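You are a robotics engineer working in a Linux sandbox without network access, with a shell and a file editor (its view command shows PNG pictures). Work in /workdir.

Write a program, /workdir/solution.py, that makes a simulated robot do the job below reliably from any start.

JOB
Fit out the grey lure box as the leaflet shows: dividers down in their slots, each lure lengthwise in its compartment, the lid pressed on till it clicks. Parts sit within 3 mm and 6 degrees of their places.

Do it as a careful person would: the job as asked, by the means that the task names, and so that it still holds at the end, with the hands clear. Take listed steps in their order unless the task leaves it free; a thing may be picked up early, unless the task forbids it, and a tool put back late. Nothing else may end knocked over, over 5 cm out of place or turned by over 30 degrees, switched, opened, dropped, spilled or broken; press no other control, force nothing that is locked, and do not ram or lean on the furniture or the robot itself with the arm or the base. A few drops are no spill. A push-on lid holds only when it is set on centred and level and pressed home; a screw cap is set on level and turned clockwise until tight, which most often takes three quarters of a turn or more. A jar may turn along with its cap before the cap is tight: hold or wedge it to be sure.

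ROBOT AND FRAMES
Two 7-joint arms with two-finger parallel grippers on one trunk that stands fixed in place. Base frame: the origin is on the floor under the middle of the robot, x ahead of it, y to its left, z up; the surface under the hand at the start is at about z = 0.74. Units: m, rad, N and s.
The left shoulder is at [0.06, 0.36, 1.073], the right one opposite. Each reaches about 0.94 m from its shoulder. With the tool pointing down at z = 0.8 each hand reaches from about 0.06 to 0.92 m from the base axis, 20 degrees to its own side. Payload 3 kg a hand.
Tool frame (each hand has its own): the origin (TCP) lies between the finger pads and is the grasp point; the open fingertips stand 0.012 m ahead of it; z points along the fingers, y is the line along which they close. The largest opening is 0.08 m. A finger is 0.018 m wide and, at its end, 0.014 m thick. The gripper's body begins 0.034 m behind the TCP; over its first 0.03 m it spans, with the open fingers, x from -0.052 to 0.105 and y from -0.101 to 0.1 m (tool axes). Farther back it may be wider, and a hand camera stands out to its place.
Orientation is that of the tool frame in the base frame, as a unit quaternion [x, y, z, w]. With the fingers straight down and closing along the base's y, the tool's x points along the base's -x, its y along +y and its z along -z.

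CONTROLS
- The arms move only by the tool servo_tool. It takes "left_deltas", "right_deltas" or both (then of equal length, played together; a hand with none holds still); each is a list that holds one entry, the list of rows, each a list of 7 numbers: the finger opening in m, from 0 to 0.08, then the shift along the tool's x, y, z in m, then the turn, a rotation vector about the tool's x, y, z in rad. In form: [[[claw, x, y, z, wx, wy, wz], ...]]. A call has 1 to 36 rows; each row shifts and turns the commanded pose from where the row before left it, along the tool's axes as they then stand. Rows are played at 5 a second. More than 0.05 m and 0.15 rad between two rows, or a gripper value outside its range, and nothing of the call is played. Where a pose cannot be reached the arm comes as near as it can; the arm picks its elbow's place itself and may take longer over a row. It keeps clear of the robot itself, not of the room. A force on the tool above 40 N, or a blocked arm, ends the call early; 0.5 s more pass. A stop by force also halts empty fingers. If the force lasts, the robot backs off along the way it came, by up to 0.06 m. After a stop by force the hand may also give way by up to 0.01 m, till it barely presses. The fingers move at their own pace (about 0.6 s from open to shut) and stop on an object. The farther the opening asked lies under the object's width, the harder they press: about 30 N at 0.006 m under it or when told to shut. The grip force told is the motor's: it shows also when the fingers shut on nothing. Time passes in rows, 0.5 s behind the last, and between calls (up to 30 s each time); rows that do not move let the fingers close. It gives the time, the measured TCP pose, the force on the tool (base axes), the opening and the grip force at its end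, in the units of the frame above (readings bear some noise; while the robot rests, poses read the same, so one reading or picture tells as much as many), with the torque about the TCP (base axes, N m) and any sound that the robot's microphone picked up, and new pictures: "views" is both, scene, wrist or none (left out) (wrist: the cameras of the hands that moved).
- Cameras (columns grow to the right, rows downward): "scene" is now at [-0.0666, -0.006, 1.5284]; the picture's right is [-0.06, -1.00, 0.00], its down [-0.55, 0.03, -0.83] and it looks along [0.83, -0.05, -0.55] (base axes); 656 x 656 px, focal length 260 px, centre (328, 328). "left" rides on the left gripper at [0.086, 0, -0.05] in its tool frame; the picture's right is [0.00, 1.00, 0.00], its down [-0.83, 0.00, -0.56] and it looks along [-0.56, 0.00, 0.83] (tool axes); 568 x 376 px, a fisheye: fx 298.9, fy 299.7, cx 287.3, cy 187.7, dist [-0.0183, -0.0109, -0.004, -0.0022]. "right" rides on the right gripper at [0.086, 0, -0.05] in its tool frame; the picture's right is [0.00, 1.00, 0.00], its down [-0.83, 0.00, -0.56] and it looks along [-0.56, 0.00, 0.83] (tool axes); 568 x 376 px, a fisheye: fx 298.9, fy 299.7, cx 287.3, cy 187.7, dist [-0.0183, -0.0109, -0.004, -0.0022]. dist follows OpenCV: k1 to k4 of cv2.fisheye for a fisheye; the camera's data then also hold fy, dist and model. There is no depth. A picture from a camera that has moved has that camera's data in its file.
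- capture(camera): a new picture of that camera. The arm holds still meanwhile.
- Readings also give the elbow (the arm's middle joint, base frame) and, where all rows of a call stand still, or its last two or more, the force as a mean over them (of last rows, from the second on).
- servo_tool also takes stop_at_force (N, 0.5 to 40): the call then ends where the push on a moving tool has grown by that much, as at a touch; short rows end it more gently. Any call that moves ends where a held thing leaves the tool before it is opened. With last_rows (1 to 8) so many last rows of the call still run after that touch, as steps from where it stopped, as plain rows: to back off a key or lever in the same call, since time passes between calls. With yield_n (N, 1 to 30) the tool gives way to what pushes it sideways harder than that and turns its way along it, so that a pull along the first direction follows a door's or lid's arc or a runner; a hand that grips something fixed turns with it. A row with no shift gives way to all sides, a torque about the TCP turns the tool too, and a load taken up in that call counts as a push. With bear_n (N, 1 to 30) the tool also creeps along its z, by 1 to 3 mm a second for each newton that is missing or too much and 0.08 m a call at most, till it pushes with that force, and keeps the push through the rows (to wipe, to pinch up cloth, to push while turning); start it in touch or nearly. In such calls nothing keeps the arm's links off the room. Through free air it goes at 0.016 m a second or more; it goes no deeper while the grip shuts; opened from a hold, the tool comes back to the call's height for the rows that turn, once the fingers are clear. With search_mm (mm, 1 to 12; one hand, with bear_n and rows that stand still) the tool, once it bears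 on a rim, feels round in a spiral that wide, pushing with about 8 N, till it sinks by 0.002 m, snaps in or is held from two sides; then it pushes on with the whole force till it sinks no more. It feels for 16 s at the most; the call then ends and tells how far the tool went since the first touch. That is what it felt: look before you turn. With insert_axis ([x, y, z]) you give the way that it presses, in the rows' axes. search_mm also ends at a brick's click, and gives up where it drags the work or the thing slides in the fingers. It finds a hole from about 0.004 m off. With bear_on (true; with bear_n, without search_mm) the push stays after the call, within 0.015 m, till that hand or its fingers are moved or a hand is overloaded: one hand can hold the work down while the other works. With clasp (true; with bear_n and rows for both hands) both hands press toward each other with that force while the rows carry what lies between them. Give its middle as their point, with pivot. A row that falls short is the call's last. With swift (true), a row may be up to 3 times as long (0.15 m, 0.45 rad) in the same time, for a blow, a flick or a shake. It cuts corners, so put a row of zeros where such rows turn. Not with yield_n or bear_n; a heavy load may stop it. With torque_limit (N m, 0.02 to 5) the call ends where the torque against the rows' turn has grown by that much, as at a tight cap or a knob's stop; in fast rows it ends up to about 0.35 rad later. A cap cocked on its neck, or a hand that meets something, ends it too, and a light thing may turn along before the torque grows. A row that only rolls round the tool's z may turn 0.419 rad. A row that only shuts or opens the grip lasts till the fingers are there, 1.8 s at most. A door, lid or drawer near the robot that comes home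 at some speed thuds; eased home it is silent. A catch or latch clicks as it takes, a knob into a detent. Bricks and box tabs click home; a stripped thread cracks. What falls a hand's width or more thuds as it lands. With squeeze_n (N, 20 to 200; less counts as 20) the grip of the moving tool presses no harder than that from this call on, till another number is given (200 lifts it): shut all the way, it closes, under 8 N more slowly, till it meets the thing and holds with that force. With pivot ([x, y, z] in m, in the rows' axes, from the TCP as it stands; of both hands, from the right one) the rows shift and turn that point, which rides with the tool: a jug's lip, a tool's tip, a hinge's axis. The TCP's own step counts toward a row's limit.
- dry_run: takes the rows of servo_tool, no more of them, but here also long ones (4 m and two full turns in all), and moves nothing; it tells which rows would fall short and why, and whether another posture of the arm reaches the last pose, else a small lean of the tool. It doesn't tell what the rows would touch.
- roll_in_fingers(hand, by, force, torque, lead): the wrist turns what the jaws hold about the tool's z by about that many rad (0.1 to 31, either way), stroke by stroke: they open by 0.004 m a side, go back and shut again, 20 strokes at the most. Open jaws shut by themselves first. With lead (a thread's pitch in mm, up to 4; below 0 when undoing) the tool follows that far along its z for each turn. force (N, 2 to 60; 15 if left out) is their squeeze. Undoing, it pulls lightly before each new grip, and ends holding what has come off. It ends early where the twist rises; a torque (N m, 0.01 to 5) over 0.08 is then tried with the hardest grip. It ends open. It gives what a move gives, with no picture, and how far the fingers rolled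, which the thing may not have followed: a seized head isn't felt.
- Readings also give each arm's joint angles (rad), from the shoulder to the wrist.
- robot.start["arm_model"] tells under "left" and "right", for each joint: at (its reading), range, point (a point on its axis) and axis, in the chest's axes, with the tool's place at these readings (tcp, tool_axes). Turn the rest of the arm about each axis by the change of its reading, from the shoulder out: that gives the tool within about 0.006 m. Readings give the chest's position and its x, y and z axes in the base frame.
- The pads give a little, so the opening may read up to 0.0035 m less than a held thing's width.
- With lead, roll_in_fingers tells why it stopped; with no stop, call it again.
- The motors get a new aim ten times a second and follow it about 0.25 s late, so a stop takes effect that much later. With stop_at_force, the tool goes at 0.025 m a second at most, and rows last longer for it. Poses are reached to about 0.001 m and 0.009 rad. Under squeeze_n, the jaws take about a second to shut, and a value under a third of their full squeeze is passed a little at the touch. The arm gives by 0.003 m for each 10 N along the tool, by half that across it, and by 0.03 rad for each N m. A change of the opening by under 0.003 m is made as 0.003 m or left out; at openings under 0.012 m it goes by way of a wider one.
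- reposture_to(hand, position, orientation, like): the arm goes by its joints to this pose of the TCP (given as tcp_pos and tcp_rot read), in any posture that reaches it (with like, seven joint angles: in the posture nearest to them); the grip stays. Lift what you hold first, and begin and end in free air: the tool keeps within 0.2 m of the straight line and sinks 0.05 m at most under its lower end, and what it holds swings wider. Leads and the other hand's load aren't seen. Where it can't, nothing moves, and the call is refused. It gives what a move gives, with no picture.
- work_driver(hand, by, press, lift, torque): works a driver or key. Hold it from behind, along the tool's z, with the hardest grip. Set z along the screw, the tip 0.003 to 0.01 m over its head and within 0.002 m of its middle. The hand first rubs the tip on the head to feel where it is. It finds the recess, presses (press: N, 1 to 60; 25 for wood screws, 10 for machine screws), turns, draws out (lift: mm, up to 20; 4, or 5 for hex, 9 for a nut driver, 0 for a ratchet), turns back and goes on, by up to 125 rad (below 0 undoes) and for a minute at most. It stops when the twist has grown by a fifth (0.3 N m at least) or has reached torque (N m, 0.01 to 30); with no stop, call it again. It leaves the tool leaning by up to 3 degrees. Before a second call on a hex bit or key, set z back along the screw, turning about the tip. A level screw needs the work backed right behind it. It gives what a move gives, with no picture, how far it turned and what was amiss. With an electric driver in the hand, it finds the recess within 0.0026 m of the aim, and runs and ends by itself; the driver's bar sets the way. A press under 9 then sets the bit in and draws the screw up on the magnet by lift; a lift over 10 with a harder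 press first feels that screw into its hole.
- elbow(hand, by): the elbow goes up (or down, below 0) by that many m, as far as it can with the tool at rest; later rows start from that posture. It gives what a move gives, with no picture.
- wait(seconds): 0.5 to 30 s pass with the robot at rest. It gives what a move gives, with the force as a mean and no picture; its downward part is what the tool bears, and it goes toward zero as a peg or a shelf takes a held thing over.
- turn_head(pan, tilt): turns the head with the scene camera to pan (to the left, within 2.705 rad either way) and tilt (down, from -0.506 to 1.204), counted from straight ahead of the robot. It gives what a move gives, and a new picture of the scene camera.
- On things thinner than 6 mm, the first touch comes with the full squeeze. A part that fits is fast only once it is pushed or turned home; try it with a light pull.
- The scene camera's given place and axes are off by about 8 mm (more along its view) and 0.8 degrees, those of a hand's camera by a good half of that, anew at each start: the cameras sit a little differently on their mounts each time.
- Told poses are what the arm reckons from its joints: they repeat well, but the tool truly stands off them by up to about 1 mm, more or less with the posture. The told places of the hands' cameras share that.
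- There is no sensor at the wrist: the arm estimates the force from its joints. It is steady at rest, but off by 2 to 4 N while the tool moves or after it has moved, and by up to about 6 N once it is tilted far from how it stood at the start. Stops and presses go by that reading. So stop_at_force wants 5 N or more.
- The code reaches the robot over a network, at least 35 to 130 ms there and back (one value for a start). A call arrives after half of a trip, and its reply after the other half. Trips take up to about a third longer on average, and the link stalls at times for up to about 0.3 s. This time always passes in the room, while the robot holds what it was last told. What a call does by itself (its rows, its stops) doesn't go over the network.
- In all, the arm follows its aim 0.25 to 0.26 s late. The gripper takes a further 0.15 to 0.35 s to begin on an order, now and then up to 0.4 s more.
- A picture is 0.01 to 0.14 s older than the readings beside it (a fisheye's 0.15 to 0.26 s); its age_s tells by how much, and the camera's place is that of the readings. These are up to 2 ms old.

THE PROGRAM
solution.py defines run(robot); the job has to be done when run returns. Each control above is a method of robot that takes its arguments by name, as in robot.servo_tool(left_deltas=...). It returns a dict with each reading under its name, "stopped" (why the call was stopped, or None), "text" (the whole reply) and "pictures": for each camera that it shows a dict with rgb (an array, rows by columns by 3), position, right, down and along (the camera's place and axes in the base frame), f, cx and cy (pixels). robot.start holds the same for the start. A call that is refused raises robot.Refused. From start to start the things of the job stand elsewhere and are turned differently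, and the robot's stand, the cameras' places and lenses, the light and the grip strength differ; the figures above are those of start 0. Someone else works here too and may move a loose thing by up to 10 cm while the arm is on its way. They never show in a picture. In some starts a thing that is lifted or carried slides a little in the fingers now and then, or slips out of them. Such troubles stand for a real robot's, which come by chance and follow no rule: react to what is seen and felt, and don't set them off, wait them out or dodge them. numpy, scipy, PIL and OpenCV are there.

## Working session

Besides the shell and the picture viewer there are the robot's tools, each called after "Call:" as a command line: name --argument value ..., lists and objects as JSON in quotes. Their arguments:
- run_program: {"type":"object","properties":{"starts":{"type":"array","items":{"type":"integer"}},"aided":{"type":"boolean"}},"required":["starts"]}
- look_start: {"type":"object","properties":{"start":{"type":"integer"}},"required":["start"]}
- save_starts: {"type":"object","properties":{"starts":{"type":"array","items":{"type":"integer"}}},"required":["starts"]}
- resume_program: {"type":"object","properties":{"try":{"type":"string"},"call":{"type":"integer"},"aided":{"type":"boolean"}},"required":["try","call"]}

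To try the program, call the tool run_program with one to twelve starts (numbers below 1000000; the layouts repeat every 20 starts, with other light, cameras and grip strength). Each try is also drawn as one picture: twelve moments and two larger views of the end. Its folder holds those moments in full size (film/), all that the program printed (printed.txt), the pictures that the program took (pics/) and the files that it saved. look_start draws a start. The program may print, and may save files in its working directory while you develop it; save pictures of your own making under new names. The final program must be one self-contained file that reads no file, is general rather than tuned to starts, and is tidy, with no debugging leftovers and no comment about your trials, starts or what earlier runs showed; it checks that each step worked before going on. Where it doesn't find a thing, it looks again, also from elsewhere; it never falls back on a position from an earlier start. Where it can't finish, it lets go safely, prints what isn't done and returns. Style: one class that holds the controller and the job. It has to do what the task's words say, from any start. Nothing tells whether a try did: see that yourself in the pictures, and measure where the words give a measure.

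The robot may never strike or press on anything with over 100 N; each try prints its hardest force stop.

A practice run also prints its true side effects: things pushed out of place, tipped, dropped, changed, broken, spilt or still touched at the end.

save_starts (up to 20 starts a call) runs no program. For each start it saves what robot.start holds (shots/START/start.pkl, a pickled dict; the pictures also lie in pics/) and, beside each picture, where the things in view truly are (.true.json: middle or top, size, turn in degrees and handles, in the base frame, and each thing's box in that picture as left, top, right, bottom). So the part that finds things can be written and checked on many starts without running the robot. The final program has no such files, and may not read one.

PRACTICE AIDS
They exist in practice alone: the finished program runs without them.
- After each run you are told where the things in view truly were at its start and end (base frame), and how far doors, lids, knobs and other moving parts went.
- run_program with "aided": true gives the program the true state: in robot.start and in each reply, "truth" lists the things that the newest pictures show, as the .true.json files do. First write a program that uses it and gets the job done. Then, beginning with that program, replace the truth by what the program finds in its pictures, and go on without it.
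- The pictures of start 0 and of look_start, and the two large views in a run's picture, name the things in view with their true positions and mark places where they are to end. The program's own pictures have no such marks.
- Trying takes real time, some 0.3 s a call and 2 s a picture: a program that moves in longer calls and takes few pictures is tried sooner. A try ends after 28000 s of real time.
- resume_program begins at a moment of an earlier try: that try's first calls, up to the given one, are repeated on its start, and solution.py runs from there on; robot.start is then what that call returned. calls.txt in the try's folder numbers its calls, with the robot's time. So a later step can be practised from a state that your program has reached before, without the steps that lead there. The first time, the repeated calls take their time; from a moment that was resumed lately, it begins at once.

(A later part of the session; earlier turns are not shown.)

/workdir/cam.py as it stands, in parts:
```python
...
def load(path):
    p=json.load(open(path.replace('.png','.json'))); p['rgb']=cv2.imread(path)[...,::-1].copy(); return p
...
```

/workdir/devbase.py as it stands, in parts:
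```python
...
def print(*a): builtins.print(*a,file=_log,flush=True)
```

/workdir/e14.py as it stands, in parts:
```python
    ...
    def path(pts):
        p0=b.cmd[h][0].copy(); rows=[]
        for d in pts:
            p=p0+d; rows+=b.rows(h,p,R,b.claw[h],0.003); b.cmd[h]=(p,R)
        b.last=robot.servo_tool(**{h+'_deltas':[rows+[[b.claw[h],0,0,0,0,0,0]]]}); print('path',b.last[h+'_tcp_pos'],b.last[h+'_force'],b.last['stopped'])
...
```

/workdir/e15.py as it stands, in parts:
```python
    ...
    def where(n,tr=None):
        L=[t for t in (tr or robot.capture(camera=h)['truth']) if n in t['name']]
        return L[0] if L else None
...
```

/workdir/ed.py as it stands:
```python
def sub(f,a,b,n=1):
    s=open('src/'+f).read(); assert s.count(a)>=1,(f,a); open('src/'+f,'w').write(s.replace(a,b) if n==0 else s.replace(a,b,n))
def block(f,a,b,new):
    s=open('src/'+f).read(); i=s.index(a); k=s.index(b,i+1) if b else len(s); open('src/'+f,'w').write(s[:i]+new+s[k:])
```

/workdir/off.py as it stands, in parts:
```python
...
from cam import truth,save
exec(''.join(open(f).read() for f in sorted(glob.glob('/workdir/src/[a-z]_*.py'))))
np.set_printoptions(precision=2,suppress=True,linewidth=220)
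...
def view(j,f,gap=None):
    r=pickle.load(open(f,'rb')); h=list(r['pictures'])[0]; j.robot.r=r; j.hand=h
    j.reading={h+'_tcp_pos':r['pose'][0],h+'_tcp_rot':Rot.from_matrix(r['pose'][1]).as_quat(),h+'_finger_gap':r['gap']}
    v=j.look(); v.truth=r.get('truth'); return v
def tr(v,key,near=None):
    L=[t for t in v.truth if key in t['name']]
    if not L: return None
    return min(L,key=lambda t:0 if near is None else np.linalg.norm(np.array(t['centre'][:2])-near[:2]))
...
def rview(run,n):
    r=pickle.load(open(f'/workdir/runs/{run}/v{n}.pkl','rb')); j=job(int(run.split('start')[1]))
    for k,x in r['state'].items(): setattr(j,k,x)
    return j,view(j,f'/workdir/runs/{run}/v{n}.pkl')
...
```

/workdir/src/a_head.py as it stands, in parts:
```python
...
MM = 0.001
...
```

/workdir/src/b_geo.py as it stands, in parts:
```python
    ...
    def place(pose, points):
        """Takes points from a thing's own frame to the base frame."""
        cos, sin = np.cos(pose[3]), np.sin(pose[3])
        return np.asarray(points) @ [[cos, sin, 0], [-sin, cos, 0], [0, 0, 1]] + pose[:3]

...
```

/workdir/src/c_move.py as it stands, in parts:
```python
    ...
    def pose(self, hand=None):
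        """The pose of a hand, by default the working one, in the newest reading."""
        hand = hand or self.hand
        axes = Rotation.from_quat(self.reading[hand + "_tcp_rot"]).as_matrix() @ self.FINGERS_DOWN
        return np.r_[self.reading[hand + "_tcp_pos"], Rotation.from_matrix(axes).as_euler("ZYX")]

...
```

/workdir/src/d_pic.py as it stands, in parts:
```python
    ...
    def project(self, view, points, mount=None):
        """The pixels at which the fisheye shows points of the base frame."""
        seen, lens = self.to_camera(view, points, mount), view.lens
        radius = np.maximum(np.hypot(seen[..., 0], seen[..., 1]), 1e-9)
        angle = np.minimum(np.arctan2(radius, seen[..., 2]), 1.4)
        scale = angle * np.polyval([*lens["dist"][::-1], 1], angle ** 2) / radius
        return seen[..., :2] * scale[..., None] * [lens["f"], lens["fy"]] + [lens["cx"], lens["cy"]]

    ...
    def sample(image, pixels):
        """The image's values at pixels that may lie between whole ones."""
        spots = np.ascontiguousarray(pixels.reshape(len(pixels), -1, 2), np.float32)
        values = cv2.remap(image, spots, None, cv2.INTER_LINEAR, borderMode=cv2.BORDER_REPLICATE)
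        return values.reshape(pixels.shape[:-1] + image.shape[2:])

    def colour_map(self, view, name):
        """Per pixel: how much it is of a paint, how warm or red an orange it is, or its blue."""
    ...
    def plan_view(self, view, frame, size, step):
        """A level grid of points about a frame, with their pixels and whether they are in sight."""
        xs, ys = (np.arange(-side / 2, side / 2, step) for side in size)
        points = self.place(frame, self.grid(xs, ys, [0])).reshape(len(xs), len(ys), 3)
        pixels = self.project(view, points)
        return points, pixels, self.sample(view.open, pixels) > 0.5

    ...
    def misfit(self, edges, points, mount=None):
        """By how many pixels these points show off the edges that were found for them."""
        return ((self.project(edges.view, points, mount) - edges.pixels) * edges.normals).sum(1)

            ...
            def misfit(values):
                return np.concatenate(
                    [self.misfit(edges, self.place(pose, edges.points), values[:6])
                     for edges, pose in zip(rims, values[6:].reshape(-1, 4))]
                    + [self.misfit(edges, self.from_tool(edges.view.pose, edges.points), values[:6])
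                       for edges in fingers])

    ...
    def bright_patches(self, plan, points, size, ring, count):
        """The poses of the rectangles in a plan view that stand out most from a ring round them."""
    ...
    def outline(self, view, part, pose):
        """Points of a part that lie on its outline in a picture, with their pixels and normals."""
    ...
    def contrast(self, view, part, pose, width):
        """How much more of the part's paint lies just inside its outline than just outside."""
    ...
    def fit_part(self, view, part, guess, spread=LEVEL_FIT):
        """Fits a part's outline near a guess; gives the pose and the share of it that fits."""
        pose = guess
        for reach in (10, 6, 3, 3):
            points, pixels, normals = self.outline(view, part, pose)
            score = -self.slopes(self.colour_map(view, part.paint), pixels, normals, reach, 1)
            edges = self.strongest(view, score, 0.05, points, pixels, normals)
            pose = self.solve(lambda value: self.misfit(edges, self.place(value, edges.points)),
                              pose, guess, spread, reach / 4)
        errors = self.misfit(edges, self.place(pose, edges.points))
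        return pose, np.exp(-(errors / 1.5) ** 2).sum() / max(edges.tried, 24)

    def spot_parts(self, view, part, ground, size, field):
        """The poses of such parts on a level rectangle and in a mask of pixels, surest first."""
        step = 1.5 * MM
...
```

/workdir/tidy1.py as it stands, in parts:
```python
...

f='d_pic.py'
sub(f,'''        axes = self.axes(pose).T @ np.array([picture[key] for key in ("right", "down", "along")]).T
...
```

```bash
cd /workdir && python3 - <<'E'
import pickle
R=pickle.load(open('v/lid_now.pkl','rb'))
for r in R:
    if (r[2]!='clear' and (r[5]>0.66 or r[3]>0.58)) or (r[2]=='clear' and (r[5]+r[4]<1.42 or r[3]<0.64)): print(r[0],r[1],r[2],' '.join('%.2f'%x for x in r[3:]))
E
python3 - <<'E'
import sys; sys.path.insert(0,'/workdir')
from ed import *
sub('d_pic.py','''        errors = self.misfit(edges, self.place(pose, edges.points))
        return pose, np.exp''','''        errors = self.misfit(edges, self.place(pose, edges.points))
        if len(errors):
            # Blur shifts all edges alike.
            errors -= np.clip(np.median(errors), -1, 1)
        return pose, np.exp''')
E
python3 t41.py med
```

```text
036_start11 40 clear 0.82 0.48 0.91 -12.61 0.37 0.50
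036_start4 143 black 0.77 0.74 0.77 -3.80 0.50 0.43
042_start8 128 clear 0.57 0.62 0.87 14.79 0.18 1.00
042_start8 141 clear 0.56 0.61 0.88 14.39 0.18 1.00
042_start8 150 clear 0.59 0.60 0.88 14.54 0.18 1.00
042_start8 178 clear 0.60 0.65 0.87 11.42 0.18 1.00
042_start8 189 clear 0.57 0.63 0.86 13.16 0.18 1.00
042_start8 194 clear 0.60 0.63 0.88 14.42 0.18 1.00
042_start8 242 clear 0.56 0.64 0.86 13.39 0.18 1.00
042_start8 245 clear 0.59 0.60 0.89 13.37 0.18 1.00
042_start8 247 clear 0.54 0.62 0.87 13.38 0.18 1.00
045_start8 7 clear 0.54 0.46 0.86 24.23 0.18 1.00
045_start8 24 clear 0.71 0.61 0.77 6.45 0.31 1.00
045_start8 42 none 0.58 0.37 0.65 15.84 0.30 1.00
045_start8 49 none 0.79 0.57 0.91 16.84 0.37 1.00
045_start8 96 none 0.51 0.52 0.92 22.03 0.23 1.00
045_start8 98 none 0.86 0.51 0.91 10.74 0.45 0.69
046_start8 2 clear 0.57 0.64 0.84 13.67 0.18 1.00
049_start19 18 black 0.60 0.51 0.67 9.00 0.28 0.33
054_start109 36 clear 0.88 0.40 0.93 -12.25 0.33 0.39
1043
black 67
    share [0.25 0.26 0.28 0.31 0.43 0.63 0.78]
    contrast [0.31 0.31 0.32 0.35 0.4  0.57 0.74]
    free share [0.26 0.27 0.28 0.33 0.47 0.65 0.77]
    dz [-23.57 -15.1   -5.38   5.26  16.09  17.52  17.81]
    dist [0.17 0.21 0.29 0.35 0.45 0.5  0.53]
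    vis [0.33 0.36 0.61 1.   1.   1.   1.  ]
clear 119
    share [0.54 0.65 0.81 0.93 0.98 0.99 0.99]
    contrast [0.4  0.49 0.62 0.7  0.79 0.8  0.8 ]
    free share [0.79 0.83 0.87 0.95 0.98 0.99 0.99]
    dz [-22.43 -19.77 -16.72  -7.95   9.31  14.5   24.23]
    dist [0.17 0.18 0.18 0.28 0.44 0.46 0.48]
    vis [0.39 0.48 0.87 1.   1.   1.   1.  ]
none 28
    share [0.26 0.28 0.3  0.48 0.6  0.86 0.89]
    contrast [0.31 0.31 0.32 0.37 0.47 0.54 0.57]
    free share [0.31 0.31 0.32 0.46 0.73 0.92 0.92]
    dz [-46.23 -40.37 -23.1    7.16  14.01  19.22  22.03]
    dist [0.23 0.24 0.28 0.33 0.4  0.44 0.45]
    vis [0.44 0.45 0.52 0.95 1.   1.   1.  ]
```

```bash
cd /workdir && cat > t43.py <<'E'
from off import *
from multiprocessing import Pool
import os,random
cv2.setNumThreads(1)
def one(a):
    run,n=a
    try: j,view=rview(run,n)
    except Exception as e: return []
    if not view.truth or j.board is None or view.pose[2]<0.86: return []
    t=tr(view,'clear'); self=j; part=j.parts['lid']
    frame = np.r_[self.board[:2], self.RIM + part.middle / 2, self.board[3]]
    points, pixels, in_sight = self.plan_view(view, frame, self.BOARD[:2]+0.12, 2 * MM)
    dark = np.clip(self.sample(self.colour_map(view, "black"), pixels), 0.3, 1.2)
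    out=[]
    for k,patch in enumerate(self.bright_patches(np.where(in_sight, dark, 0.7), points, self.HANDLE,(5 * MM, 11 * MM), 12)):
        p,s=self.fit_part(view, part, patch+[0,0,0,frame[3]], self.FREE_FIT)
        if s<0.6: continue
        true=t is not None and np.linalg.norm(j.project(view,p[None,:3])-j.project(view,np.array([t['centre']])+[0,0,0.005]))<22
        _,px,_=j.outline(view,part,p); vis=(j.sample(view.open,px[None])[0]>0.5).mean()
        out.append((run,n,true,s,j.contrast(view,part,p,4),p[2],vis,k,*((p[:2]-j.box[:2])*1000)))
    return out
A=[]
for d in sorted(glob.glob('runs/0[45]*_start*')):
    ns=sorted(int(os.path.basename(f)[1:-4]) for f in glob.glob(d+'/v*.pkl'))
    random.seed(d)
    if d[5:8] in('044','045','046','047','048'): A+=[(d[5:],n) for n in random.sample(ns,min(len(ns),40))]
    elif d[5:] in ('042_start8','054_start111','054_start112'): A+=[(d[5:],n) for n in random.sample(ns[90:],40)]
    elif len(ns)>60: A+=[(d[5:],n) for n in ns[-9:]]
print(len(A))
with Pool() as P: R=sum(P.map(one,A,8),[])
pickle.dump(R,open('v/fallen.pkl','wb'))
for k in (True,False):
    X=np.array([r[3:] for r in R if r[2]==k]); print(k,len(X))
    for nm,x in (('share',X[:,0]),('contrast',X[:,1]),('sum',X[:,0]+X[:,1]),('z',X[:,2]),('rank',X[:,4])): print('   ',nm,np.percentile(x,[0,2,10,50,90,98,100]))
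for r in R:
    if (not r[2] and r[3]+r[4]>1.2) or (r[2] and r[3]+r[4]<1.2): print(r[:3],' '.join('%.2f'%x for x in r[3:]))
E
time python3 t43.py
```

```text
455
True 235
    share [0.6  0.62 0.67 0.88 0.96 0.98 0.99]
    contrast [0.34 0.4  0.48 0.62 0.77 0.8  0.8 ]
    sum [1.01 1.08 1.18 1.5  1.72 1.76 1.78]
    z [0.75 0.75 0.76 0.77 0.8  0.81 0.81]
    rank [ 0.  0.  0.  0.  7. 10. 11.]
False 658
    share [0.6  0.6  0.61 0.68 0.77 0.84 0.96]
    contrast [0.12 0.28 0.35 0.55 0.67 0.72 0.78]
    sum [0.75 0.94 1.01 1.21 1.39 1.51 1.63]
    z [0.71 0.75 0.76 0.79 0.82 0.84 0.86]
    rank [ 0.  0.  1.  4. 10. 11. 11.]
('041_start11', 101, np.False_) 0.60 0.65 0.79 1.00 0.00 6.56 66.83
('041_start11', 101, np.False_) 0.64 0.64 0.80 1.00 9.00 31.44 92.19
('041_start16', 83, np.False_) 0.67 0.59 0.79 0.79 1.00 49.07 59.99
('041_start16', 83, np.False_) 0.78 0.45 0.84 1.00 7.00 -35.79 190.55
('041_start16', 83, np.False_) 0.70 0.54 0.80 0.47 8.00 6.77 70.62
('041_start16', 83, np.False_) 0.63 0.58 0.80 1.00 9.00 45.53 87.95
('041_start19', 82, np.False_) 0.79 0.70 0.79 0.42 3.00 -147.72 240.79
('041_start2', 111, np.False_) 0.64 0.57 0.80 1.00 4.00 47.18 65.70
('041_start2', 111, np.False_) 0.68 0.60 0.83 1.00 8.00 -7.83 38.94
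('041_start2', 111, np.False_) 0.71 0.64 0.81 1.00 10.00 37.82 39.05
('042_start17', 150, np.False_) 0.80 0.44 0.83 1.00 5.00 -34.95 167.82
('042_start17', 150, np.False_) 0.63 0.58 0.80 1.00 11.00 44.02 83.44
('042_start8', 120, np.False_) 0.78 0.73 0.78 1.00 2.00 30.20 -59.10
('042_start8', 120, np.False_) 0.67 0.58 0.78 1.00 3.00 57.69 -60.13
('042_start8', 231, np.False_) 0.63 0.57 0.75 1.00 1.00 -25.57 -111.34
('042_start8', 218, np.False_) 0.71 0.63 0.78 1.00 1.00 31.25 59.15
('042_start8', 249, np.False_) 0.61 0.63 0.81 0.92 0.00 32.46 -30.60
('042_start8', 249, np.False_) 0.75 0.64 0.78 1.00 1.00 31.15 58.97
('042_start8', 249, np.False_) 0.84 0.76 0.79 0.38 5.00 -10.66 -44.09
('042_start8', 108, np.False_) 0.66 0.66 0.79 0.78 5.00 29.79 -65.95
('042_start8', 135, np.False_) 0.64 0.59 0.76 1.00 1.00 -26.05 -108.05
('042_start8', 135, np.True_) 0.61 0.53 0.77 1.00 10.00 12.99 193.05
('042_start8', 202, np.False_) 0.65 0.65 0.80 1.00 0.00 49.52 -67.86
('042_start8', 202, np.False_) 0.75 0.60 0.79 1.00 1.00 11.54 -62.37
('042_start8', 202, np.False_) 0.64 0.63 0.81 1.00 4.00 40.46 24.76
('042_start8', 190, np.False_) 0.74 0.55 0.79 1.00 4.00 53.41 40.71
('042_start8', 164, np.False_) 0.82 0.75 0.78 1.00 1.00 29.08 -56.83
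('042_start8', 164, np.False_) 0.70 0.59 0.78 1.00 9.00 29.14 -73.82
('042_start8', 239, np.False_) 0.70 0.61 0.82 1.00 1.00 32.85 41.58
('042_start8', 239, np.False_) 0.69 0.52 0.84 1.00 4.00 -13.18 41.26
('042_start8', 239, np.False_) 0.74 0.63 0.79 1.00 5.00 8.39 -38.55
('042_start8', 195, np.False_) 0.76 0.66 0.75 1.00 5.00 30.00 -81.66
('042_start8', 195, np.False_) 0.61 0.65 0.79 0.89 6.00 30.56 39.55
('042_start8', 195, np.False_) 0.62 0.58 0.78 0.61 7.00 26.88 -102.47
('042_start8', 143, np.False_) 0.66 0.58 0.78 1.00 0.00 58.06 -71.20
('042_start8', 143, np.False_) 0.74 0.72 0.81 0.44 2.00 21.72 -57.58
('042_start8', 157, np.False_) 0.72 0.59 0.79 1.00 2.00 53.87 39.84
('042_start8', 219, np.False_) 0.73 0.62 0.81 1.00 1.00 34.95 40.75
('042_start8', 219, np.False_) 0.83 0.65 0.77 1.00 3.00 18.33 -39.80
('042_start8', 219, np.False_) 0.69 0.53 0.81 1.00 7.00 36.93 58.82
('042_start8', 219, np.False_) 0.72 0.59 0.79 1.00 10.00 10.11 -64.52
('042_start8', 127, np.False_) 0.73 0.59 0.81 1.00 1.00 -25.47 -64.60
('042_start8', 127, np.False_) 0.72 0.67 0.80 1.00 2.00 17.28 -69.65
('042_start8', 127, np.False_) 0.72 0.48 0.80 0.72 5.00 238.48 -17.42
('042_start8', 127, np.False_) 0.70 0.58 0.78 1.00 10.00 58.51 -64.72
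('042_start8', 142, np.False_) 0.79 0.74 0.78 1.00 1.00 30.63 -59.09
('042_start8', 142, np.False_) 0.67 0.54 0.78 1.00 3.00 58.15 -60.09
('042_start8', 146, np.False_) 0.65 0.57 0.76 1.00 1.00 -26.41 -108.38
('042_start8', 187, np.False_) 0.73 0.61 0.77 1.00 1.00 30.04 56.52
('042_start8', 248, np.False_) 0.80 0.74 0.78 1.00 0.00 29.31 -59.73
('042_start8', 248, np.False_) 0.68 0.58 0.78 1.00 2.00 56.91 -60.88
('042_start8', 184, np.False_) 0.76 0.66 0.76 1.00 4.00 30.19 -78.15
('042_start8', 184, np.False_) 0.62 0.68 0.79 0.78 6.00 29.80 41.19
('042_start8', 228, np.False_) 0.75 0.63 0.78 1.00 1.00 30.58 58.48
('042_start8', 171, np.False_) 0.74 0.59 0.81 1.00 3.00 -25.82 -66.23
('042_start8', 171, np.False_) 0.73 0.67 0.80 1.00 5.00 16.89 -69.99
('042_start8', 247, np.False_) 0.73 0.72 0.79 0.67 4.00 52.15 -51.47
('042_start8', 170, np.False_) 0.76 0.52 0.78 1.00 1.00 12.47 -61.37
('042_start8', 170, np.False_) 0.64 0.62 0.81 1.00 7.00 41.03 26.17
('042_start8', 136, np.False_) 0.80 0.74 0.79 0.60 4.00 53.34 -51.25
('042_start8', 213, np.False_) 0.75 0.59 0.81 1.00 1.00 -25.85 -66.09
('042_start8', 213, np.False_) 0.73 0.67 0.80 1.00 2.00 16.45 -67.98
('042_start9', 107, np.False_) 0.63 0.58 0.80 1.00 9.00 42.58 87.54
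('045_start8', 88, np.False_) 0.65 0.65 0.75 1.00 0.00 27.47 -113.28
('045_start8', 88, np.False_) 0.68 0.62 0.75 1.00 1.00 -24.95 -110.89
('045_start8', 66, np.False_) 0.77 0.67 0.76 1.00 0.00 32.47 -70.96
('045_start8', 24, np.False_) 0.68 0.61 0.75 1.00 1.00 -25.38 -111.62
('045_start8', 24, np.False_) 0.62 0.59 0.79 1.00 9.00 55.63 -67.37
('045_start8', 33, np.False_) 0.63 0.57 0.76 1.00 1.00 -25.92 -109.85
('045_start8', 84, np.False_) 0.79 0.74 0.78 1.00 0.00 30.85 -57.68
('045_start8', 84, np.False_) 0.68 0.55 0.78 1.00 1.00 58.41 -59.39
('045_start8', 55, np.False_) 0.61 0.62 0.77 0.61 0.00 26.97 -102.46
('045_start8', 55, np.False_) 0.76 0.67 0.77 1.00 2.00 30.30 -75.03
('045_start8', 55, np.False_) 0.72 0.52 0.77 1.00 5.00 59.53 -75.70
('045_start8', 75, np.False_) 0.78 0.66 0.75 1.00 0.00 32.12 -77.39
('045_start8', 49, np.False_) 0.80 0.55 0.78 1.00 4.00 12.76 -39.46
('045_start8', 49, np.True_) 0.70 0.47 0.79 1.00 5.00 8.38 79.19
('045_start8', 49, np.False_) 0.64 0.64 0.79 1.00 6.00 50.40 -63.83
('045_start8', 49, np.True_) 0.67 0.50 0.79 1.00 7.00 5.94 111.74
('045_start8', 53, np.False_) 0.62 0.60 0.79 0.96 2.00 17.74 -80.11
('045_start8', 76, np.False_) 0.64 0.59 0.80 1.00 0.00 -22.72 -78.18
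('045_start8', 76, np.False_) 0.74 0.65 0.80 1.00 1.00 17.42 -79.78
('045_start8', 76, np.False_) 0.80 0.68 0.73 1.00 2.00 -67.88 -113.21
('045_start8', 76, np.False_) 0.72 0.62 0.77 1.00 6.00 -11.90 -83.30
('045_start8', 54, np.False_) 0.70 0.70 0.80 1.00 0.00 17.55 -68.66
('045_start8', 54, np.False_) 0.66 0.64 0.78 1.00 1.00 60.19 -67.28
('045_start8', 54, np.False_) 0.74 0.63 0.81 1.00 2.00 -25.20 -64.78
('045_start8', 54, np.False_) 0.70 0.52 0.80 0.74 4.00 237.62 -15.07
('045_start8', 54, np.False_) 0.66 0.62 0.79 1.00 6.00 57.59 -68.77
('045_start8', 54, np.True_) 0.65 0.40 0.80 1.00 7.00 1.10 98.31
('045_start8', 94, np.False_) 0.73 0.66 0.77 1.00 0.00 32.51 -66.10
('045_start8', 31, np.False_) 0.63 0.57 0.79 1.00 2.00 20.09 -95.72
('045_start8', 31, np.False_) 0.78 0.45 0.76 1.00 9.00 25.85 39.27
('045_start8', 60, np.False_) 0.69 0.60 0.75 1.00 1.00 -24.77 -111.99
('045_start8', 42, np.False_) 0.61 0.64 0.76 1.00 0.00 24.86 -107.54
('045_start8', 42, np.False_) 0.69 0.60 0.75 1.00 1.00 -25.56 -110.60
('045_start8', 36, np.False_) 0.74 0.65 0.81 1.00 0.00 -25.95 -66.24
('045_start8', 36, np.False_) 0.74 0.70 0.80 1.00 1.00 16.97 -71.91
('045_start8', 36, np.False_) 0.70 0.63 0.78 1.00 2.00 59.20 -69.58
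('045_start8', 36, np.False_) 0.68 0.64 0.78 1.00 7.00 61.14 -78.58
('045_start8', 36, np.True_) 0.79 0.40 0.80 1.00 8.00 0.52 95.61
('045_start8', 103, np.False_) 0.63 0.66 0.79 0.97 0.00 32.21 -44.15
('045_start8', 103, np.False_) 0.67 0.54 0.78 0.65 2.00 32.66 -97.88
('045_start8', 25, np.False_) 0.65 0.59 0.80 1.00 1.00 51.17 -69.50
('045_start8', 48, np.False_) 0.74 0.56 0.76 1.00 0.00 60.36 -89.19
('045_start8', 48, np.False_) 0.76 0.68 0.81 0.47 2.00 22.05 -56.69
('045_start8', 89, np.False_) 0.69 0.72 0.80 1.00 0.00 50.65 -67.52
('045_start8', 89, np.False_) 0.71 0.57 0.78 1.00 1.00 12.93 -61.95
('045_start8', 89, np.False_) 0.69 0.57 0.79 1.00 3.00 55.06 -75.52
('045_start8', 89, np.True_) 0.62 0.46 0.80 1.00 5.00 3.54 69.66
('045_start8', 89, np.True_) 0.60 0.44 0.80 1.00 11.00 3.61 63.98
('045_start8', 73, np.False_) 0.63 0.61 0.78 0.61 0.00 28.16 -99.01
('045_start8', 73, np.False_) 0.77 0.67 0.76 1.00 2.00 31.71 -73.89
('045_start8', 73, np.False_) 0.79 0.58 0.85 1.00 4.00 185.91 72.63
('045_start8', 73, np.False_) 0.72 0.53 0.76 1.00 6.00 61.02 -73.99
('045_start8', 73, np.False_) 0.65 0.61 0.75 0.90 9.00 31.66 -38.54
('045_start8', 100, np.False_) 0.65 0.64 0.79 1.00 0.00 57.87 -63.11
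('045_start8', 100, np.False_) 0.72 0.69 0.80 1.00 1.00 17.36 -70.37
('045_start8', 100, np.False_) 0.72 0.52 0.80 0.75 2.00 244.97 -21.51
('045_start8', 100, np.False_) 0.72 0.60 0.81 1.00 3.00 -25.50 -65.41
('045_start8', 100, np.True_) 0.75 0.37 0.80 1.00 9.00 0.81 96.62
('045_start8', 100, np.False_) 0.62 0.67 0.81 1.00 11.00 46.36 -30.09
('045_start8', 56, np.False_) 0.68 0.56 0.78 1.00 0.00 57.44 -60.26
('045_start8', 56, np.False_) 0.80 0.75 0.78 1.00 1.00 29.94 -58.68
('045_start8', 56, np.False_) 0.71 0.53 0.77 1.00 7.00 29.53 -32.15
('045_start8', 56, np.False_) 0.70 0.59 0.77 1.00 11.00 29.97 -74.65
('045_start8', 37, np.False_) 0.60 0.61 0.78 0.61 0.00 26.16 -101.18
('045_start8', 37, np.False_) 0.78 0.67 0.77 1.00 2.00 29.68 -75.03
('045_start8', 37, np.False_) 0.72 0.51 0.76 1.00 4.00 59.07 -75.72
('045_start8', 37, np.False_) 0.67 0.62 0.76 0.88 6.00 30.01 -40.52
('045_start8', 59, np.False_) 0.74 0.63 0.77 1.00 0.00 -26.34 -103.83
('045_start8', 74, np.False_) 0.79 0.74 0.78 1.00 0.00 30.73 -58.82
('045_start8', 74, np.False_) 0.66 0.59 0.78 1.00 1.00 58.07 -60.53
('045_start8', 74, np.False_) 0.93 0.50 0.77 0.81 9.00 12.69 63.31
('045_start8', 74, np.False_) 0.70 0.60 0.77 1.00 10.00 30.70 -73.82
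('045_start8', 77, np.False_) 0.66 0.65 0.80 1.00 5.00 48.35 -62.84
('045_start8', 77, np.False_) 0.68 0.61 0.80 1.00 9.00 43.50 -39.92
('045_start8', 71, np.False_) 0.65 0.60 0.80 0.92 1.00 17.43 -77.53
('045_start8', 71, np.False_) 0.69 0.60 0.80 0.43 8.00 -53.70 -71.54
('045_start8', 97, np.False_) 0.67 0.60 0.75 1.00 1.00 -25.16 -109.54
('045_start8', 41, np.False_) 0.70 0.62 0.78 1.00 0.00 -26.29 -98.24
('045_start8', 50, np.False_) 0.72 0.63 0.77 1.00 0.00 -25.92 -103.17
('045_start8', 6, np.False_) 0.82 0.65 0.77 1.00 3.00 17.72 -41.54
('045_start8', 6, np.False_) 0.66 0.61 0.78 1.00 4.00 12.19 -68.30
('045_start8', 6, np.False_) 0.68 0.66 0.79 1.00 7.00 54.36 -66.91
('046_start8', 36, np.False_) 0.72 0.57 0.82 1.00 9.00 36.96 16.02
('046_start8', 13, np.False_) 0.69 0.65 0.80 1.00 0.00 -22.36 -79.89
('046_start8', 13, np.False_) 0.70 0.67 0.80 1.00 1.00 17.08 -74.63
('046_start8', 45, np.False_) 0.82 0.67 0.75 1.00 0.00 -25.33 -120.85
('046_start8', 45, np.False_) 0.83 0.69 0.77 1.00 1.00 24.79 -109.28
('046_start8', 14, np.True_) 0.72 0.40 0.81 1.00 0.00 17.25 75.41
('046_start8', 14, np.True_) 0.67 0.34 0.80 1.00 2.00 16.53 89.39
('046_start8', 14, np.False_) 0.70 0.67 0.79 1.00 4.00 20.35 -72.33
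('046_start8', 14, np.False_) 0.65 0.57 0.80 0.72 10.00 -0.20 -59.03
('046_start8', 14, np.False_) 0.70 0.67 0.79 1.00 11.00 20.48 -73.05
('046_start8', 8, np.False_) 0.71 0.66 0.79 1.00 1.00 18.80 -87.13
('046_start8', 8, np.False_) 0.70 0.61 0.79 1.00 7.00 -12.01 -61.98
('046_start8', 50, np.False_) 0.85 0.44 0.80 0.47 10.00 -157.94 23.39
('046_start8', 23, np.False_) 0.69 0.59 0.76 1.00 1.00 27.13 -112.04
('046_start8', 53, np.False_) 0.90 0.36 0.80 0.47 9.00 -156.59 2.02
('046_start8', 26, np.False_) 0.81 0.49 0.80 1.00 5.00 4.63 -70.28
('046_start8', 26, np.False_) 0.71 0.58 0.82 1.00 8.00 36.85 19.69
('046_start8', 18, np.False_) 0.72 0.67 0.80 1.00 0.00 18.02 -81.96
('046_start8', 18, np.False_) 0.63 0.62 0.80 1.00 1.00 -22.49 -81.31
('046_start8', 18, np.True_) 0.80 0.38 0.81 1.00 7.00 19.92 47.95
('046_start8', 54, np.False_) 0.72 0.68 0.78 1.00 0.00 -25.45 -99.68
('046_start8', 54, np.False_) 0.70 0.69 0.79 1.00 1.00 18.60 -91.28
('046_start8', 63, np.False_) 0.74 0.46 0.80 1.00 4.00 1.26 -60.74
('046_start8', 63, np.False_) 0.87 0.37 0.80 0.46 7.00 -155.81 -7.79
('046_start8', 63, np.False_) 0.88 0.55 0.80 0.46 8.00 -156.21 20.10
('046_start8', 63, np.False_) 0.96 0.67 0.80 0.49 10.00 -156.54 46.76
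('046_start8', 31, np.False_) 0.84 0.67 0.74 1.00 0.00 -22.56 -133.61
('046_start8', 31, np.False_) 0.77 0.66 0.76 1.00 1.00 29.31 -118.47
('046_start8', 31, np.False_) 0.78 0.58 0.74 1.00 2.00 -28.14 -134.03
('046_start8', 31, np.False_) 0.78 0.43 0.81 0.51 8.00 245.14 -60.88
('046_start8', 60, np.False_) 0.81 0.64 0.78 1.00 0.00 -25.31 -100.36
('046_start8', 60, np.False_) 0.75 0.69 0.79 1.00 1.00 18.29 -90.95
('046_start8', 12, np.False_) 0.78 0.59 0.77 1.00 3.00 20.48 -72.31
('046_start8', 12, np.False_) 0.74 0.62 0.78 1.00 7.00 60.82 -69.33
('046_start8', 47, np.False_) 0.68 0.58 0.73 1.00 2.00 72.77 -151.23
('046_start8', 25, np.False_) 0.71 0.61 0.76 1.00 1.00 27.93 -111.72
('046_start8', 33, np.False_) 0.68 0.63 0.76 1.00 0.00 -25.59 -110.06
('046_start8', 19, np.True_) 0.67 0.35 0.81 1.00 0.00 21.04 44.35
('046_start8', 19, np.False_) 0.71 0.53 0.81 0.74 5.00 30.19 -32.31
('047_start8', 1, np.False_) 0.68 0.66 0.79 1.00 1.00 49.14 64.45
('047_start8', 1, np.False_) 0.64 0.59 0.86 1.00 5.00 -26.37 -40.68
('047_start8', 1, np.False_) 0.72 0.65 0.81 1.00 6.00 36.13 39.63
('047_start8', 1, np.False_) 0.70 0.51 0.84 1.00 10.00 -12.26 39.83
('047_start8', 2, np.False_) 0.60 0.62 0.79 1.00 2.00 9.72 61.86
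('048_start8', 17, np.False_) 0.68 0.57 0.86 1.00 1.00 -26.33 -39.24
('048_start8', 8, np.False_) 0.71 0.53 0.76 0.62 6.00 -54.91 -108.07
('048_start8', 18, np.False_) 0.62 0.61 0.80 0.88 0.00 18.36 -71.80
('048_start8', 23, np.True_) 0.64 0.50 0.79 1.00 1.00 9.28 22.31
('048_start8', 23, np.False_) 0.73 0.48 0.79 1.00 2.00 6.29 -27.46
('048_start8', 9, np.True_) 0.71 0.40 0.80 1.00 3.00 35.88 21.24
('048_start8', 1, np.False_) 0.76 0.59 0.83 1.00 2.00 -11.50 40.07
('048_start8', 1, np.False_) 0.78 0.64 0.78 1.00 3.00 12.76 -41.08
('048_start8', 1, np.False_) 0.74 0.72 0.83 1.00 11.00 26.24 40.02
('048_start8', 7, np.False_) 0.90 0.36 0.80 0.47 4.00 -156.54 0.07
('048_start8', 7, np.False_) 0.84 0.42 0.80 0.47 5.00 -156.58 26.42
('049_start11', 82, np.False_) 0.64 0.63 0.80 1.00 1.00 35.99 86.93
('049_start11', 82, np.False_) 0.71 0.68 0.77 1.00 2.00 23.94 35.35
('049_start11', 82, np.False_) 0.68 0.65 0.80 1.00 8.00 30.40 95.70
('049_start17', 87, np.False_) 0.77 0.44 0.83 1.00 5.00 -36.07 167.06
('049_start19', 80, np.False_) 0.60 0.67 0.78 1.00 1.00 19.33 44.02
('049_start19', 80, np.False_) 0.81 0.71 0.79 0.46 2.00 -149.30 242.37
('049_start19', 80, np.False_) 0.67 0.56 0.80 1.00 11.00 44.23 79.27
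('053_start101', 83, np.False_) 0.68 0.63 0.80 0.54 1.00 43.00 69.71
('053_start101', 83, np.False_) 0.63 0.58 0.80 0.79 5.00 44.44 91.20
('053_start102', 107, np.False_) 0.67 0.58 0.86 1.00 7.00 -26.17 -40.10
('053_start105', 78, np.False_) 0.79 0.64 0.80 0.67 2.00 5.87 67.56
('053_start105', 78, np.False_) 0.68 0.63 0.80 1.00 4.00 41.99 88.57
('053_start105', 78, np.False_) 0.74 0.57 0.80 0.44 8.00 5.88 45.17
('054_start107', 75, np.False_) 0.79 0.43 0.83 1.00 8.00 -24.70 157.48
('054_start109', 80, np.False_) 0.78 0.54 0.79 0.47 7.00 261.75 64.44
('054_start111', 396, np.False_) 0.66 0.60 0.72 1.00 0.00 47.93 -122.08
('054_start111', 396, np.False_) 0.69 0.57 0.83 1.00 4.00 25.55 51.12
('054_start111', 396, np.False_) 0.70 0.63 0.83 1.00 6.00 25.95 42.27
('054_start111', 194, np.False_) 0.66 0.60 0.80 1.00 3.00 -16.58 -85.42
('054_start111', 194, np.False_) 0.71 0.64 0.80 1.00 5.00 22.86 -81.00
('054_start111', 358, np.False_) 0.68 0.56 0.78 1.00 2.00 -18.13 -98.71
('054_start111', 358, np.False_) 0.65 0.60 0.80 1.00 4.00 24.27 -85.74
('054_start111', 358, np.False_) 0.69 0.53 0.74 1.00 6.00 84.95 40.72
('054_start111', 349, np.False_) 0.69 0.67 0.76 1.00 2.00 74.43 40.98
('054_start111', 349, np.False_) 0.65 0.59 0.80 1.00 4.00 -20.17 -84.12
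('054_start111', 349, np.False_) 0.62 0.62 0.80 1.00 6.00 25.07 -84.74
('054_start111', 242, np.False_) 0.74 0.66 0.78 1.00 2.00 25.92 -100.03
('054_start111', 242, np.False_) 0.79 0.71 0.75 1.00 9.00 -15.22 38.21
('054_start111', 242, np.False_) 0.76 0.63 0.80 1.00 10.00 -10.15 -53.74
('054_start111', 150, np.False_) 0.72 0.68 0.78 1.00 2.00 64.47 42.66
('054_start111', 150, np.False_) 0.76 0.57 0.78 1.00 3.00 17.62 46.63
('054_start111', 150, np.False_) 0.75 0.47 0.84 1.00 4.00 -62.89 181.37
('054_start111', 109, np.True_) 0.67 0.49 0.76 1.00 1.00 -74.75 315.95
('054_start111', 109, np.False_) 0.73 0.69 0.78 1.00 2.00 69.05 41.81
('054_start111', 109, np.False_) 0.76 0.57 0.78 1.00 3.00 22.44 45.78
('054_start111', 285, np.False_) 0.68 0.56 0.83 1.00 5.00 25.59 50.87
('054_start111', 285, np.False_) 0.72 0.62 0.83 1.00 8.00 26.06 42.67
('054_start111', 193, np.False_) 0.74 0.56 0.78 1.00 3.00 16.77 47.80
('054_start111', 193, np.False_) 0.71 0.67 0.77 1.00 5.00 65.92 41.54
('054_start111', 260, np.False_) 0.75 0.61 0.81 1.00 0.00 -22.50 -63.81
('054_start111', 260, np.False_) 0.72 0.67 0.81 1.00 1.00 19.67 -65.27
('054_start111', 111, np.False_) 0.70 0.68 0.78 0.78 0.00 -2.78 -61.12
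('054_start111', 111, np.False_) 0.76 0.72 0.82 0.46 5.00 -11.40 22.07
('054_start111', 111, np.False_) 0.73 0.50 0.85 1.00 10.00 187.77 -88.77
('054_start111', 180, np.False_) 0.74 0.61 0.71 1.00 1.00 49.95 -126.34
('054_start111', 180, np.False_) 0.68 0.55 0.83 1.00 5.00 24.96 48.87
('054_start111', 180, np.False_) 0.71 0.61 0.83 1.00 9.00 25.39 42.12
('054_start111', 104, np.False_) 0.75 0.57 0.78 1.00 1.00 20.76 47.60
('054_start111', 104, np.False_) 0.73 0.69 0.77 1.00 2.00 68.67 42.59
('054_start111', 104, np.False_) 0.75 0.46 0.83 1.00 7.00 -58.41 179.00
('054_start111', 329, np.False_) 0.77 0.56 0.78 1.00 3.00 17.45 47.28
('054_start111', 329, np.False_) 0.74 0.66 0.78 1.00 6.00 65.28 42.42
('054_start111', 159, np.False_) 0.76 0.58 0.78 1.00 1.00 18.11 45.83
('054_start111', 159, np.False_) 0.71 0.68 0.78 1.00 2.00 64.00 43.11
('054_start111', 121, np.False_) 0.73 0.68 0.77 1.00 2.00 65.70 41.94
('054_start111', 121, np.False_) 0.76 0.57 0.78 1.00 3.00 18.87 45.82
('054_start111', 121, np.False_) 0.76 0.47 0.83 1.00 6.00 -62.00 181.10
('054_start111', 121, np.False_) 0.64 0.58 0.78 1.00 11.00 63.14 64.69
('054_start111', 338, np.False_) 0.69 0.58 0.80 1.00 4.00 -20.75 -81.81
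('054_start111', 338, np.False_) 0.64 0.62 0.80 1.00 7.00 23.85 -82.99
('054_start111', 103, np.False_) 0.75 0.60 0.81 1.00 1.00 -17.72 -64.34
('054_start111', 103, np.False_) 0.73 0.67 0.81 1.00 2.00 24.34 -64.56
('054_start111', 303, np.False_) 0.71 0.63 0.77 1.00 0.00 68.79 75.47
('054_start111', 303, np.False_) 0.70 0.66 0.76 1.00 2.00 73.41 41.70
('054_start111', 303, np.False_) 0.63 0.57 0.80 1.00 4.00 -20.50 -83.21
('054_start111', 303, np.False_) 0.63 0.61 0.79 1.00 8.00 25.31 -84.68
('054_start111', 166, np.False_) 0.66 0.68 0.78 1.00 0.00 54.17 73.04
('054_start111', 166, np.False_) 0.72 0.66 0.75 1.00 1.00 77.55 46.12
('054_start111', 166, np.False_) 0.66 0.55 0.80 1.00 2.00 10.68 95.43
('054_start111', 166, np.False_) 0.75 0.60 0.75 1.00 9.00 34.32 -40.77
('054_start111', 227, np.False_) 0.71 0.68 0.78 1.00 0.00 54.13 73.75
('054_start111', 227, np.False_) 0.73 0.67 0.76 1.00 1.00 71.20 46.36
('054_start111', 406, np.False_) 0.73 0.63 0.77 1.00 3.00 67.98 37.91
('054_start111', 406, np.False_) 0.77 0.56 0.78 0.78 9.00 15.37 45.33
('054_start111', 236, np.False_) 0.77 0.57 0.78 1.00 3.00 17.04 47.51
('054_start111', 236, np.False_) 0.74 0.67 0.77 1.00 6.00 65.58 41.04
('054_start111', 236, np.False_) 0.78 0.46 0.83 1.00 8.00 -61.93 181.59
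('054_start111', 353, np.False_) 0.76 0.55 0.78 1.00 4.00 18.11 46.18
('054_start111', 353, np.False_) 0.72 0.65 0.77 1.00 7.00 65.50 41.74
('054_start111', 228, np.True_) 0.66 0.47 0.76 1.00 1.00 -78.55 316.51
('054_start111', 228, np.False_) 0.77 0.56 0.78 1.00 3.00 18.01 47.20
('054_start111', 228, np.False_) 0.73 0.66 0.78 1.00 5.00 65.70 42.40
('054_start111', 228, np.False_) 0.75 0.46 0.83 1.00 7.00 -61.91 180.52
('054_start111', 163, np.False_) 0.66 0.60 0.80 1.00 3.00 -15.78 -86.65
('054_start111', 163, np.False_) 0.72 0.64 0.80 1.00 5.00 23.07 -81.03
('054_start111', 274, np.False_) 0.76 0.58 0.72 1.00 5.00 90.24 46.50
('054_start111', 123, np.False_) 0.78 0.56 0.81 1.00 6.00 -35.32 67.97
('054_start111', 123, np.False_) 0.73 0.51 0.80 1.00 11.00 7.69 75.93
('054_start111', 168, np.False_) 0.67 0.58 0.80 1.00 3.00 -16.36 -87.16
('054_start111', 168, np.False_) 0.70 0.64 0.80 1.00 4.00 22.85 -82.23
('054_start111', 402, np.False_) 0.69 0.59 0.80 1.00 3.00 -20.66 -82.17
('054_start111', 402, np.False_) 0.64 0.61 0.80 1.00 6.00 23.79 -82.97
('054_start111', 350, np.False_) 0.77 0.56 0.78 1.00 2.00 18.23 46.63
('054_start111', 350, np.False_) 0.72 0.65 0.78 1.00 7.00 65.53 42.02
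('054_start111', 221, np.False_) 0.70 0.67 0.78 0.76 0.00 -5.83 -61.49
('054_start111', 221, np.False_) 0.74 0.73 0.81 0.49 2.00 -15.44 29.16
('054_start111', 221, np.False_) 0.61 0.61 0.80 0.53 9.00 -16.49 -39.59
('054_start111', 115, np.False_) 0.75 0.78 0.80 0.58 2.00 0.27 -36.72
('054_start112', 330, np.True_) 0.62 0.53 0.76 1.00 9.00 -31.36 297.63
('054_start112', 119, np.True_) 0.65 0.52 0.76 1.00 1.00 -24.29 296.76
('054_start112', 119, np.False_) 0.65 0.58 0.80 1.00 3.00 -27.51 -77.44
('054_start112', 119, np.False_) 0.63 0.61 0.79 1.00 5.00 17.39 -81.71
('054_start112', 189, np.False_) 0.71 0.58 0.81 0.71 3.00 2.67 77.80
('054_start112', 189, np.False_) 0.67 0.54 0.80 0.49 8.00 4.42 50.78
('054_start112', 189, np.False_) 0.64 0.57 0.79 1.00 10.00 45.96 84.09
('054_start112', 203, np.True_) 0.71 0.48 0.76 1.00 1.00 -2.12 297.20
('054_start112', 203, np.False_) 0.72 0.59 0.80 0.68 4.00 3.18 76.65
('054_start112', 203, np.False_) 0.68 0.55 0.80 0.49 8.00 4.58 50.26
('054_start112', 203, np.False_) 0.65 0.57 0.80 1.00 10.00 45.01 85.51
('054_start112', 223, np.False_) 0.69 0.62 0.80 1.00 5.00 -29.55 67.19
('054_start112', 277, np.False_) 0.73 0.60 0.80 1.00 2.00 -24.28 -69.68
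('054_start112', 277, np.False_) 0.73 0.67 0.80 1.00 3.00 18.68 -72.71
('054_start112', 277, np.False_) 0.68 0.54 0.79 1.00 7.00 50.26 66.18
('054_start112', 261, np.True_) 0.63 0.51 0.76 1.00 1.00 -28.99 296.02
('054_start112', 261, np.False_) 0.67 0.57 0.80 1.00 3.00 -24.98 -78.59
('054_start112', 261, np.False_) 0.63 0.60 0.80 1.00 7.00 19.88 -81.45
('054_start112', 256, np.True_) 0.66 0.54 0.76 1.00 1.00 -25.65 296.54
('054_start112', 256, np.True_) 0.61 0.47 0.76 1.00 2.00 -2.77 306.99
('054_start112', 256, np.False_) 0.66 0.57 0.80 1.00 3.00 -25.39 -78.14
('054_start112', 256, np.False_) 0.63 0.60 0.79 1.00 7.00 19.89 -82.59
('054_start112', 352, np.False_) 0.63 0.59 0.79 1.00 0.00 52.11 -64.51
('054_start112', 352, np.False_) 0.71 0.61 0.81 1.00 4.00 -29.69 66.87
('054_start112', 309, np.False_) 0.66 0.60 0.80 1.00 1.00 42.85 67.02
('054_start112', 309, np.False_) 0.71 0.66 0.81 1.00 5.00 36.83 42.34
('054_start112', 154, np.False_) 0.70 0.63 0.80 1.00 0.00 18.67 -82.76
('054_start112', 154, np.False_) 0.69 0.62 0.79 1.00 4.00 -13.11 -55.57
('054_start112', 357, np.False_) 0.69 0.65 0.76 1.00 0.00 32.60 -73.92
('054_start112', 357, np.False_) 0.68 0.68 0.76 1.00 7.00 30.12 41.95
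('054_start112', 146, np.False_) 0.72 0.59 0.81 0.67 3.00 3.40 79.22
('054_start112', 146, np.False_) 0.68 0.56 0.81 0.54 6.00 4.07 64.19
('054_start112', 246, np.False_) 0.71 0.57 0.81 0.71 3.00 3.05 77.14
('054_start112', 162, np.True_) 0.70 0.47 0.76 1.00 1.00 -1.05 297.06
('054_start112', 162, np.False_) 0.69 0.56 0.80 0.74 3.00 4.51 76.28
('054_start112', 287, np.False_) 0.79 0.71 0.78 1.00 0.00 29.90 57.58
('054_start112', 287, np.False_) 0.78 0.66 0.81 0.50 2.00 23.39 -61.35
('054_start112', 287, np.False_) 0.82 0.76 0.79 0.36 5.00 -9.93 -46.07
('054_start112', 287, np.False_) 0.69 0.51 0.78 1.00 9.00 56.59 60.35
('054_start112', 94, np.False_) 0.76 0.75 0.78 1.00 0.00 30.58 -58.66
('054_start112', 94, np.False_) 0.69 0.52 0.78 1.00 4.00 58.14 -59.34
('054_start112', 221, np.True_) 0.63 0.52 0.76 1.00 1.00 -29.07 295.56
('054_start112', 221, np.False_) 0.69 0.57 0.80 1.00 3.00 -24.90 -77.87
('054_start112', 221, np.False_) 0.63 0.61 0.80 1.00 5.00 19.83 -81.20
('054_start112', 346, np.False_) 0.68 0.57 0.80 1.00 3.00 -25.85 -73.87
('054_start112', 346, np.False_) 0.64 0.63 0.80 1.00 5.00 19.23 -79.44
('054_start112', 130, np.False_) 0.70 0.59 0.81 0.68 3.00 3.35 79.63
('054_start112', 171, np.False_) 0.69 0.58 0.81 0.71 3.00 2.36 78.67
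('054_start112', 293, np.True_) 0.64 0.54 0.76 1.00 7.00 -30.26 300.06
('054_start112', 205, np.True_) 0.72 0.44 0.76 1.00 3.00 -26.93 285.92
('054_start112', 205, np.False_) 0.71 0.57 0.80 0.71 4.00 4.25 75.44
('054_start112', 205, np.False_) 0.64 0.56 0.80 1.00 10.00 46.09 84.52
('054_start112', 258, np.False_) 0.71 0.61 0.81 1.00 4.00 -29.79 67.88
('054_start112', 300, np.True_) 0.63 0.48 0.76 1.00 2.00 -4.15 306.70
('054_start112', 300, np.False_) 0.67 0.58 0.80 1.00 3.00 -25.35 -75.65
('054_start112', 300, np.False_) 0.67 0.61 0.80 1.00 5.00 19.54 -79.90
('054_start112', 314, np.False_) 0.71 0.56 0.80 0.74 3.00 4.31 74.47
('054_start112', 314, np.False_) 0.67 0.53 0.80 0.51 6.00 4.87 49.80
('054_start112', 314, np.False_) 0.64 0.57 0.80 1.00 10.00 44.64 86.09
('054_start112', 326, np.False_) 0.67 0.66 0.81 1.00 1.00 36.92 58.82
('054_start112', 326, np.False_) 0.72 0.67 0.81 1.00 5.00 34.22 41.71
('054_start112', 326, np.True_) 0.63 0.56 0.76 1.00 9.00 -27.37 299.55
('054_start112', 364, np.False_) 0.68 0.56 0.75 1.00 3.00 -21.93 -110.50
('054_start112', 341, np.True_) 0.71 0.49 0.76 1.00 1.00 -2.15 297.60
('054_start112', 341, np.False_) 0.70 0.59 0.81 0.68 3.00 2.68 79.57
('054_start112', 341, np.False_) 0.67 0.56 0.80 0.46 8.00 4.96 51.62
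('054_start112', 368, np.False_) 0.70 0.61 0.80 1.00 4.00 -28.54 68.19
('054_start112', 174, np.False_) 0.67 0.66 0.76 1.00 0.00 32.89 -73.87
('054_start112', 174, np.False_) 0.61 0.59 0.79 1.00 1.00 29.67 63.76
('054_start112', 174, np.False_) 0.69 0.69 0.76 1.00 8.00 30.22 42.41
('054_start112', 174, np.False_) 0.69 0.65 0.74 1.00 11.00 32.08 -40.00
('054_start112', 320, np.False_) 0.69 0.64 0.76 1.00 2.00 32.18 -74.02
('054_start112', 320, np.False_) 0.61 0.59 0.79 1.00 3.00 28.90 65.60
('054_start112', 320, np.False_) 0.66 0.69 0.76 1.00 8.00 29.70 42.12
('054_start112', 91, np.False_) 0.79 0.66 0.79 1.00 3.00 6.03 64.64
('054_start112', 91, np.False_) 0.72 0.66 0.79 1.00 4.00 47.71 61.64
('054_start112', 91, np.False_) 0.84 0.60 0.78 0.76 5.00 12.82 -67.43
('054_start112', 91, np.False_) 0.73 0.62 0.76 0.56 7.00 30.65 307.01
('054_start112', 93, np.False_) 0.74 0.65 0.77 0.83 1.00 29.63 -75.39
('054_start112', 311, np.True_) 0.66 0.54 0.76 1.00 2.00 -8.97 305.14
('054_start112', 311, np.False_) 0.66 0.58 0.80 1.00 3.00 -25.31 -78.23
('054_start112', 311, np.False_) 0.62 0.60 0.80 1.00 7.00 19.48 -81.30
('054_start112', 111, np.False_) 0.72 0.59 0.81 0.68 3.00 3.99 78.61
('054_start112', 240, np.False_) 0.69 0.55 0.80 0.74 3.00 4.17 74.99
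('054_start112', 95, np.False_) 0.80 0.65 0.76 1.00 6.00 -12.57 -65.94
('054_start113', 86, np.False_) 0.64 0.57 0.79 0.75 3.00 50.32 58.75
('054_start113', 86, np.False_) 0.71 0.52 0.80 0.43 7.00 4.31 78.81
real	1m11.789s
user	2m15.207s
sys	0m2.800s
```

```bash
cd /workdir && cat > t44.py <<'E'
import glob,pickle,os,numpy as np
out=[]
for d in sorted(glob.glob('runs/0*_start*')):
    ns=sorted(int(os.path.basename(f)[1:-4]) for f in glob.glob(d+'/v[0-9]*.pkl'))
    if len(ns)<40: continue
    last={}; done=set(); board=None; low={}
    for n in ns:
        try: r=pickle.load(open(f'{d}/v{n}.pkl','rb'))
        except Exception: continue
        if not isinstance(r,dict) or not r.get('truth'): continue
        tcp=np.array(r['pose'][0])
        for t in r['truth']:
            k=t['name']; c=np.array(t['centre'])
            if 'board' in k: board=c
            if 'divider' in k or k in done: continue
            if k in last and np.linalg.norm(c-last[k])>0.012:
                done.add(k)
                if not low.get(k) and board is not None and c[2]<0.785: out.append((d[5:],k.split()[0],np.rint((last[k]-board)[:2]*1000),np.rint((c-board)[:2]*1000),c[2],t['tilt']))
            last[k]=c
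            if np.linalg.norm((tcp-c)[:2])<0.04 and tcp[2]<0.80: low[k]=True
seen=set()
for o in out:
    if o[1]=='black' and np.allclose(o[2],[65,-195],atol=3) and False: continue
    key=(o[1],tuple(o[3]//10))
    if key in seen: continue
    seen.add(key); print(o[0],o[1],*o[2:])
E
python3 t44.py | awk '{printf "%s | ", $0} NR%3==0 {print ""}' | sed 's/  */ /g; s/\. / /g; s/\.\]/]/g' | head -40
```

```text
020_start0 pink [ -45 -195] [ 3 -211] 0.763 90 | 024_start0 yellow [105 170] [ 80 171] 0.763 90 | 026_start12 grey [-48 0] [-73 -1] 0.771 0 | 
026_start12 yellow [105 170] [ 77 171] 0.763 90 | 026_start3 black [ 65 -195] [ 49 -272] 0.763 90 | 034_start2 pink [ -45 -195] [ -23 -196] 0.764 90 | 
037_start11 grey [-45 0] [-45 27] 0.771 0 | 037_start11 clear [-116 304] [-121 326] 0.764 5 | 041_start11 yellow [105 170] [ 79 167] 0.763 90 | 
042_start14 yellow [105 170] [ 77 247] 0.763 90 | 042_start17 red [ -45 -305] [ -68 -297] 0.766 90 | 045_start8 clear [-36 208] [-45 253] 0.767 0 | 
049_start11 black [ 65 -195] [ 48 -254] 0.763 90 | 049_start8 red [ -47 -305] [ -87 -334] 0.763 90 | 053_start101 black [ 65 -195] [ 85 -273] 0.763 90 | 
053_start101 yellow [105 170] [ 80 169] 0.763 90 | 053_start102 black [ 65 -195] [ 63 -268] 0.763 90 | 054_start108 black [ 65 -195] [ 92 -282] 0.763 90 | 
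054_start110 pink [ -45 -195] [ 19 -251] 0.763 90 | 
```

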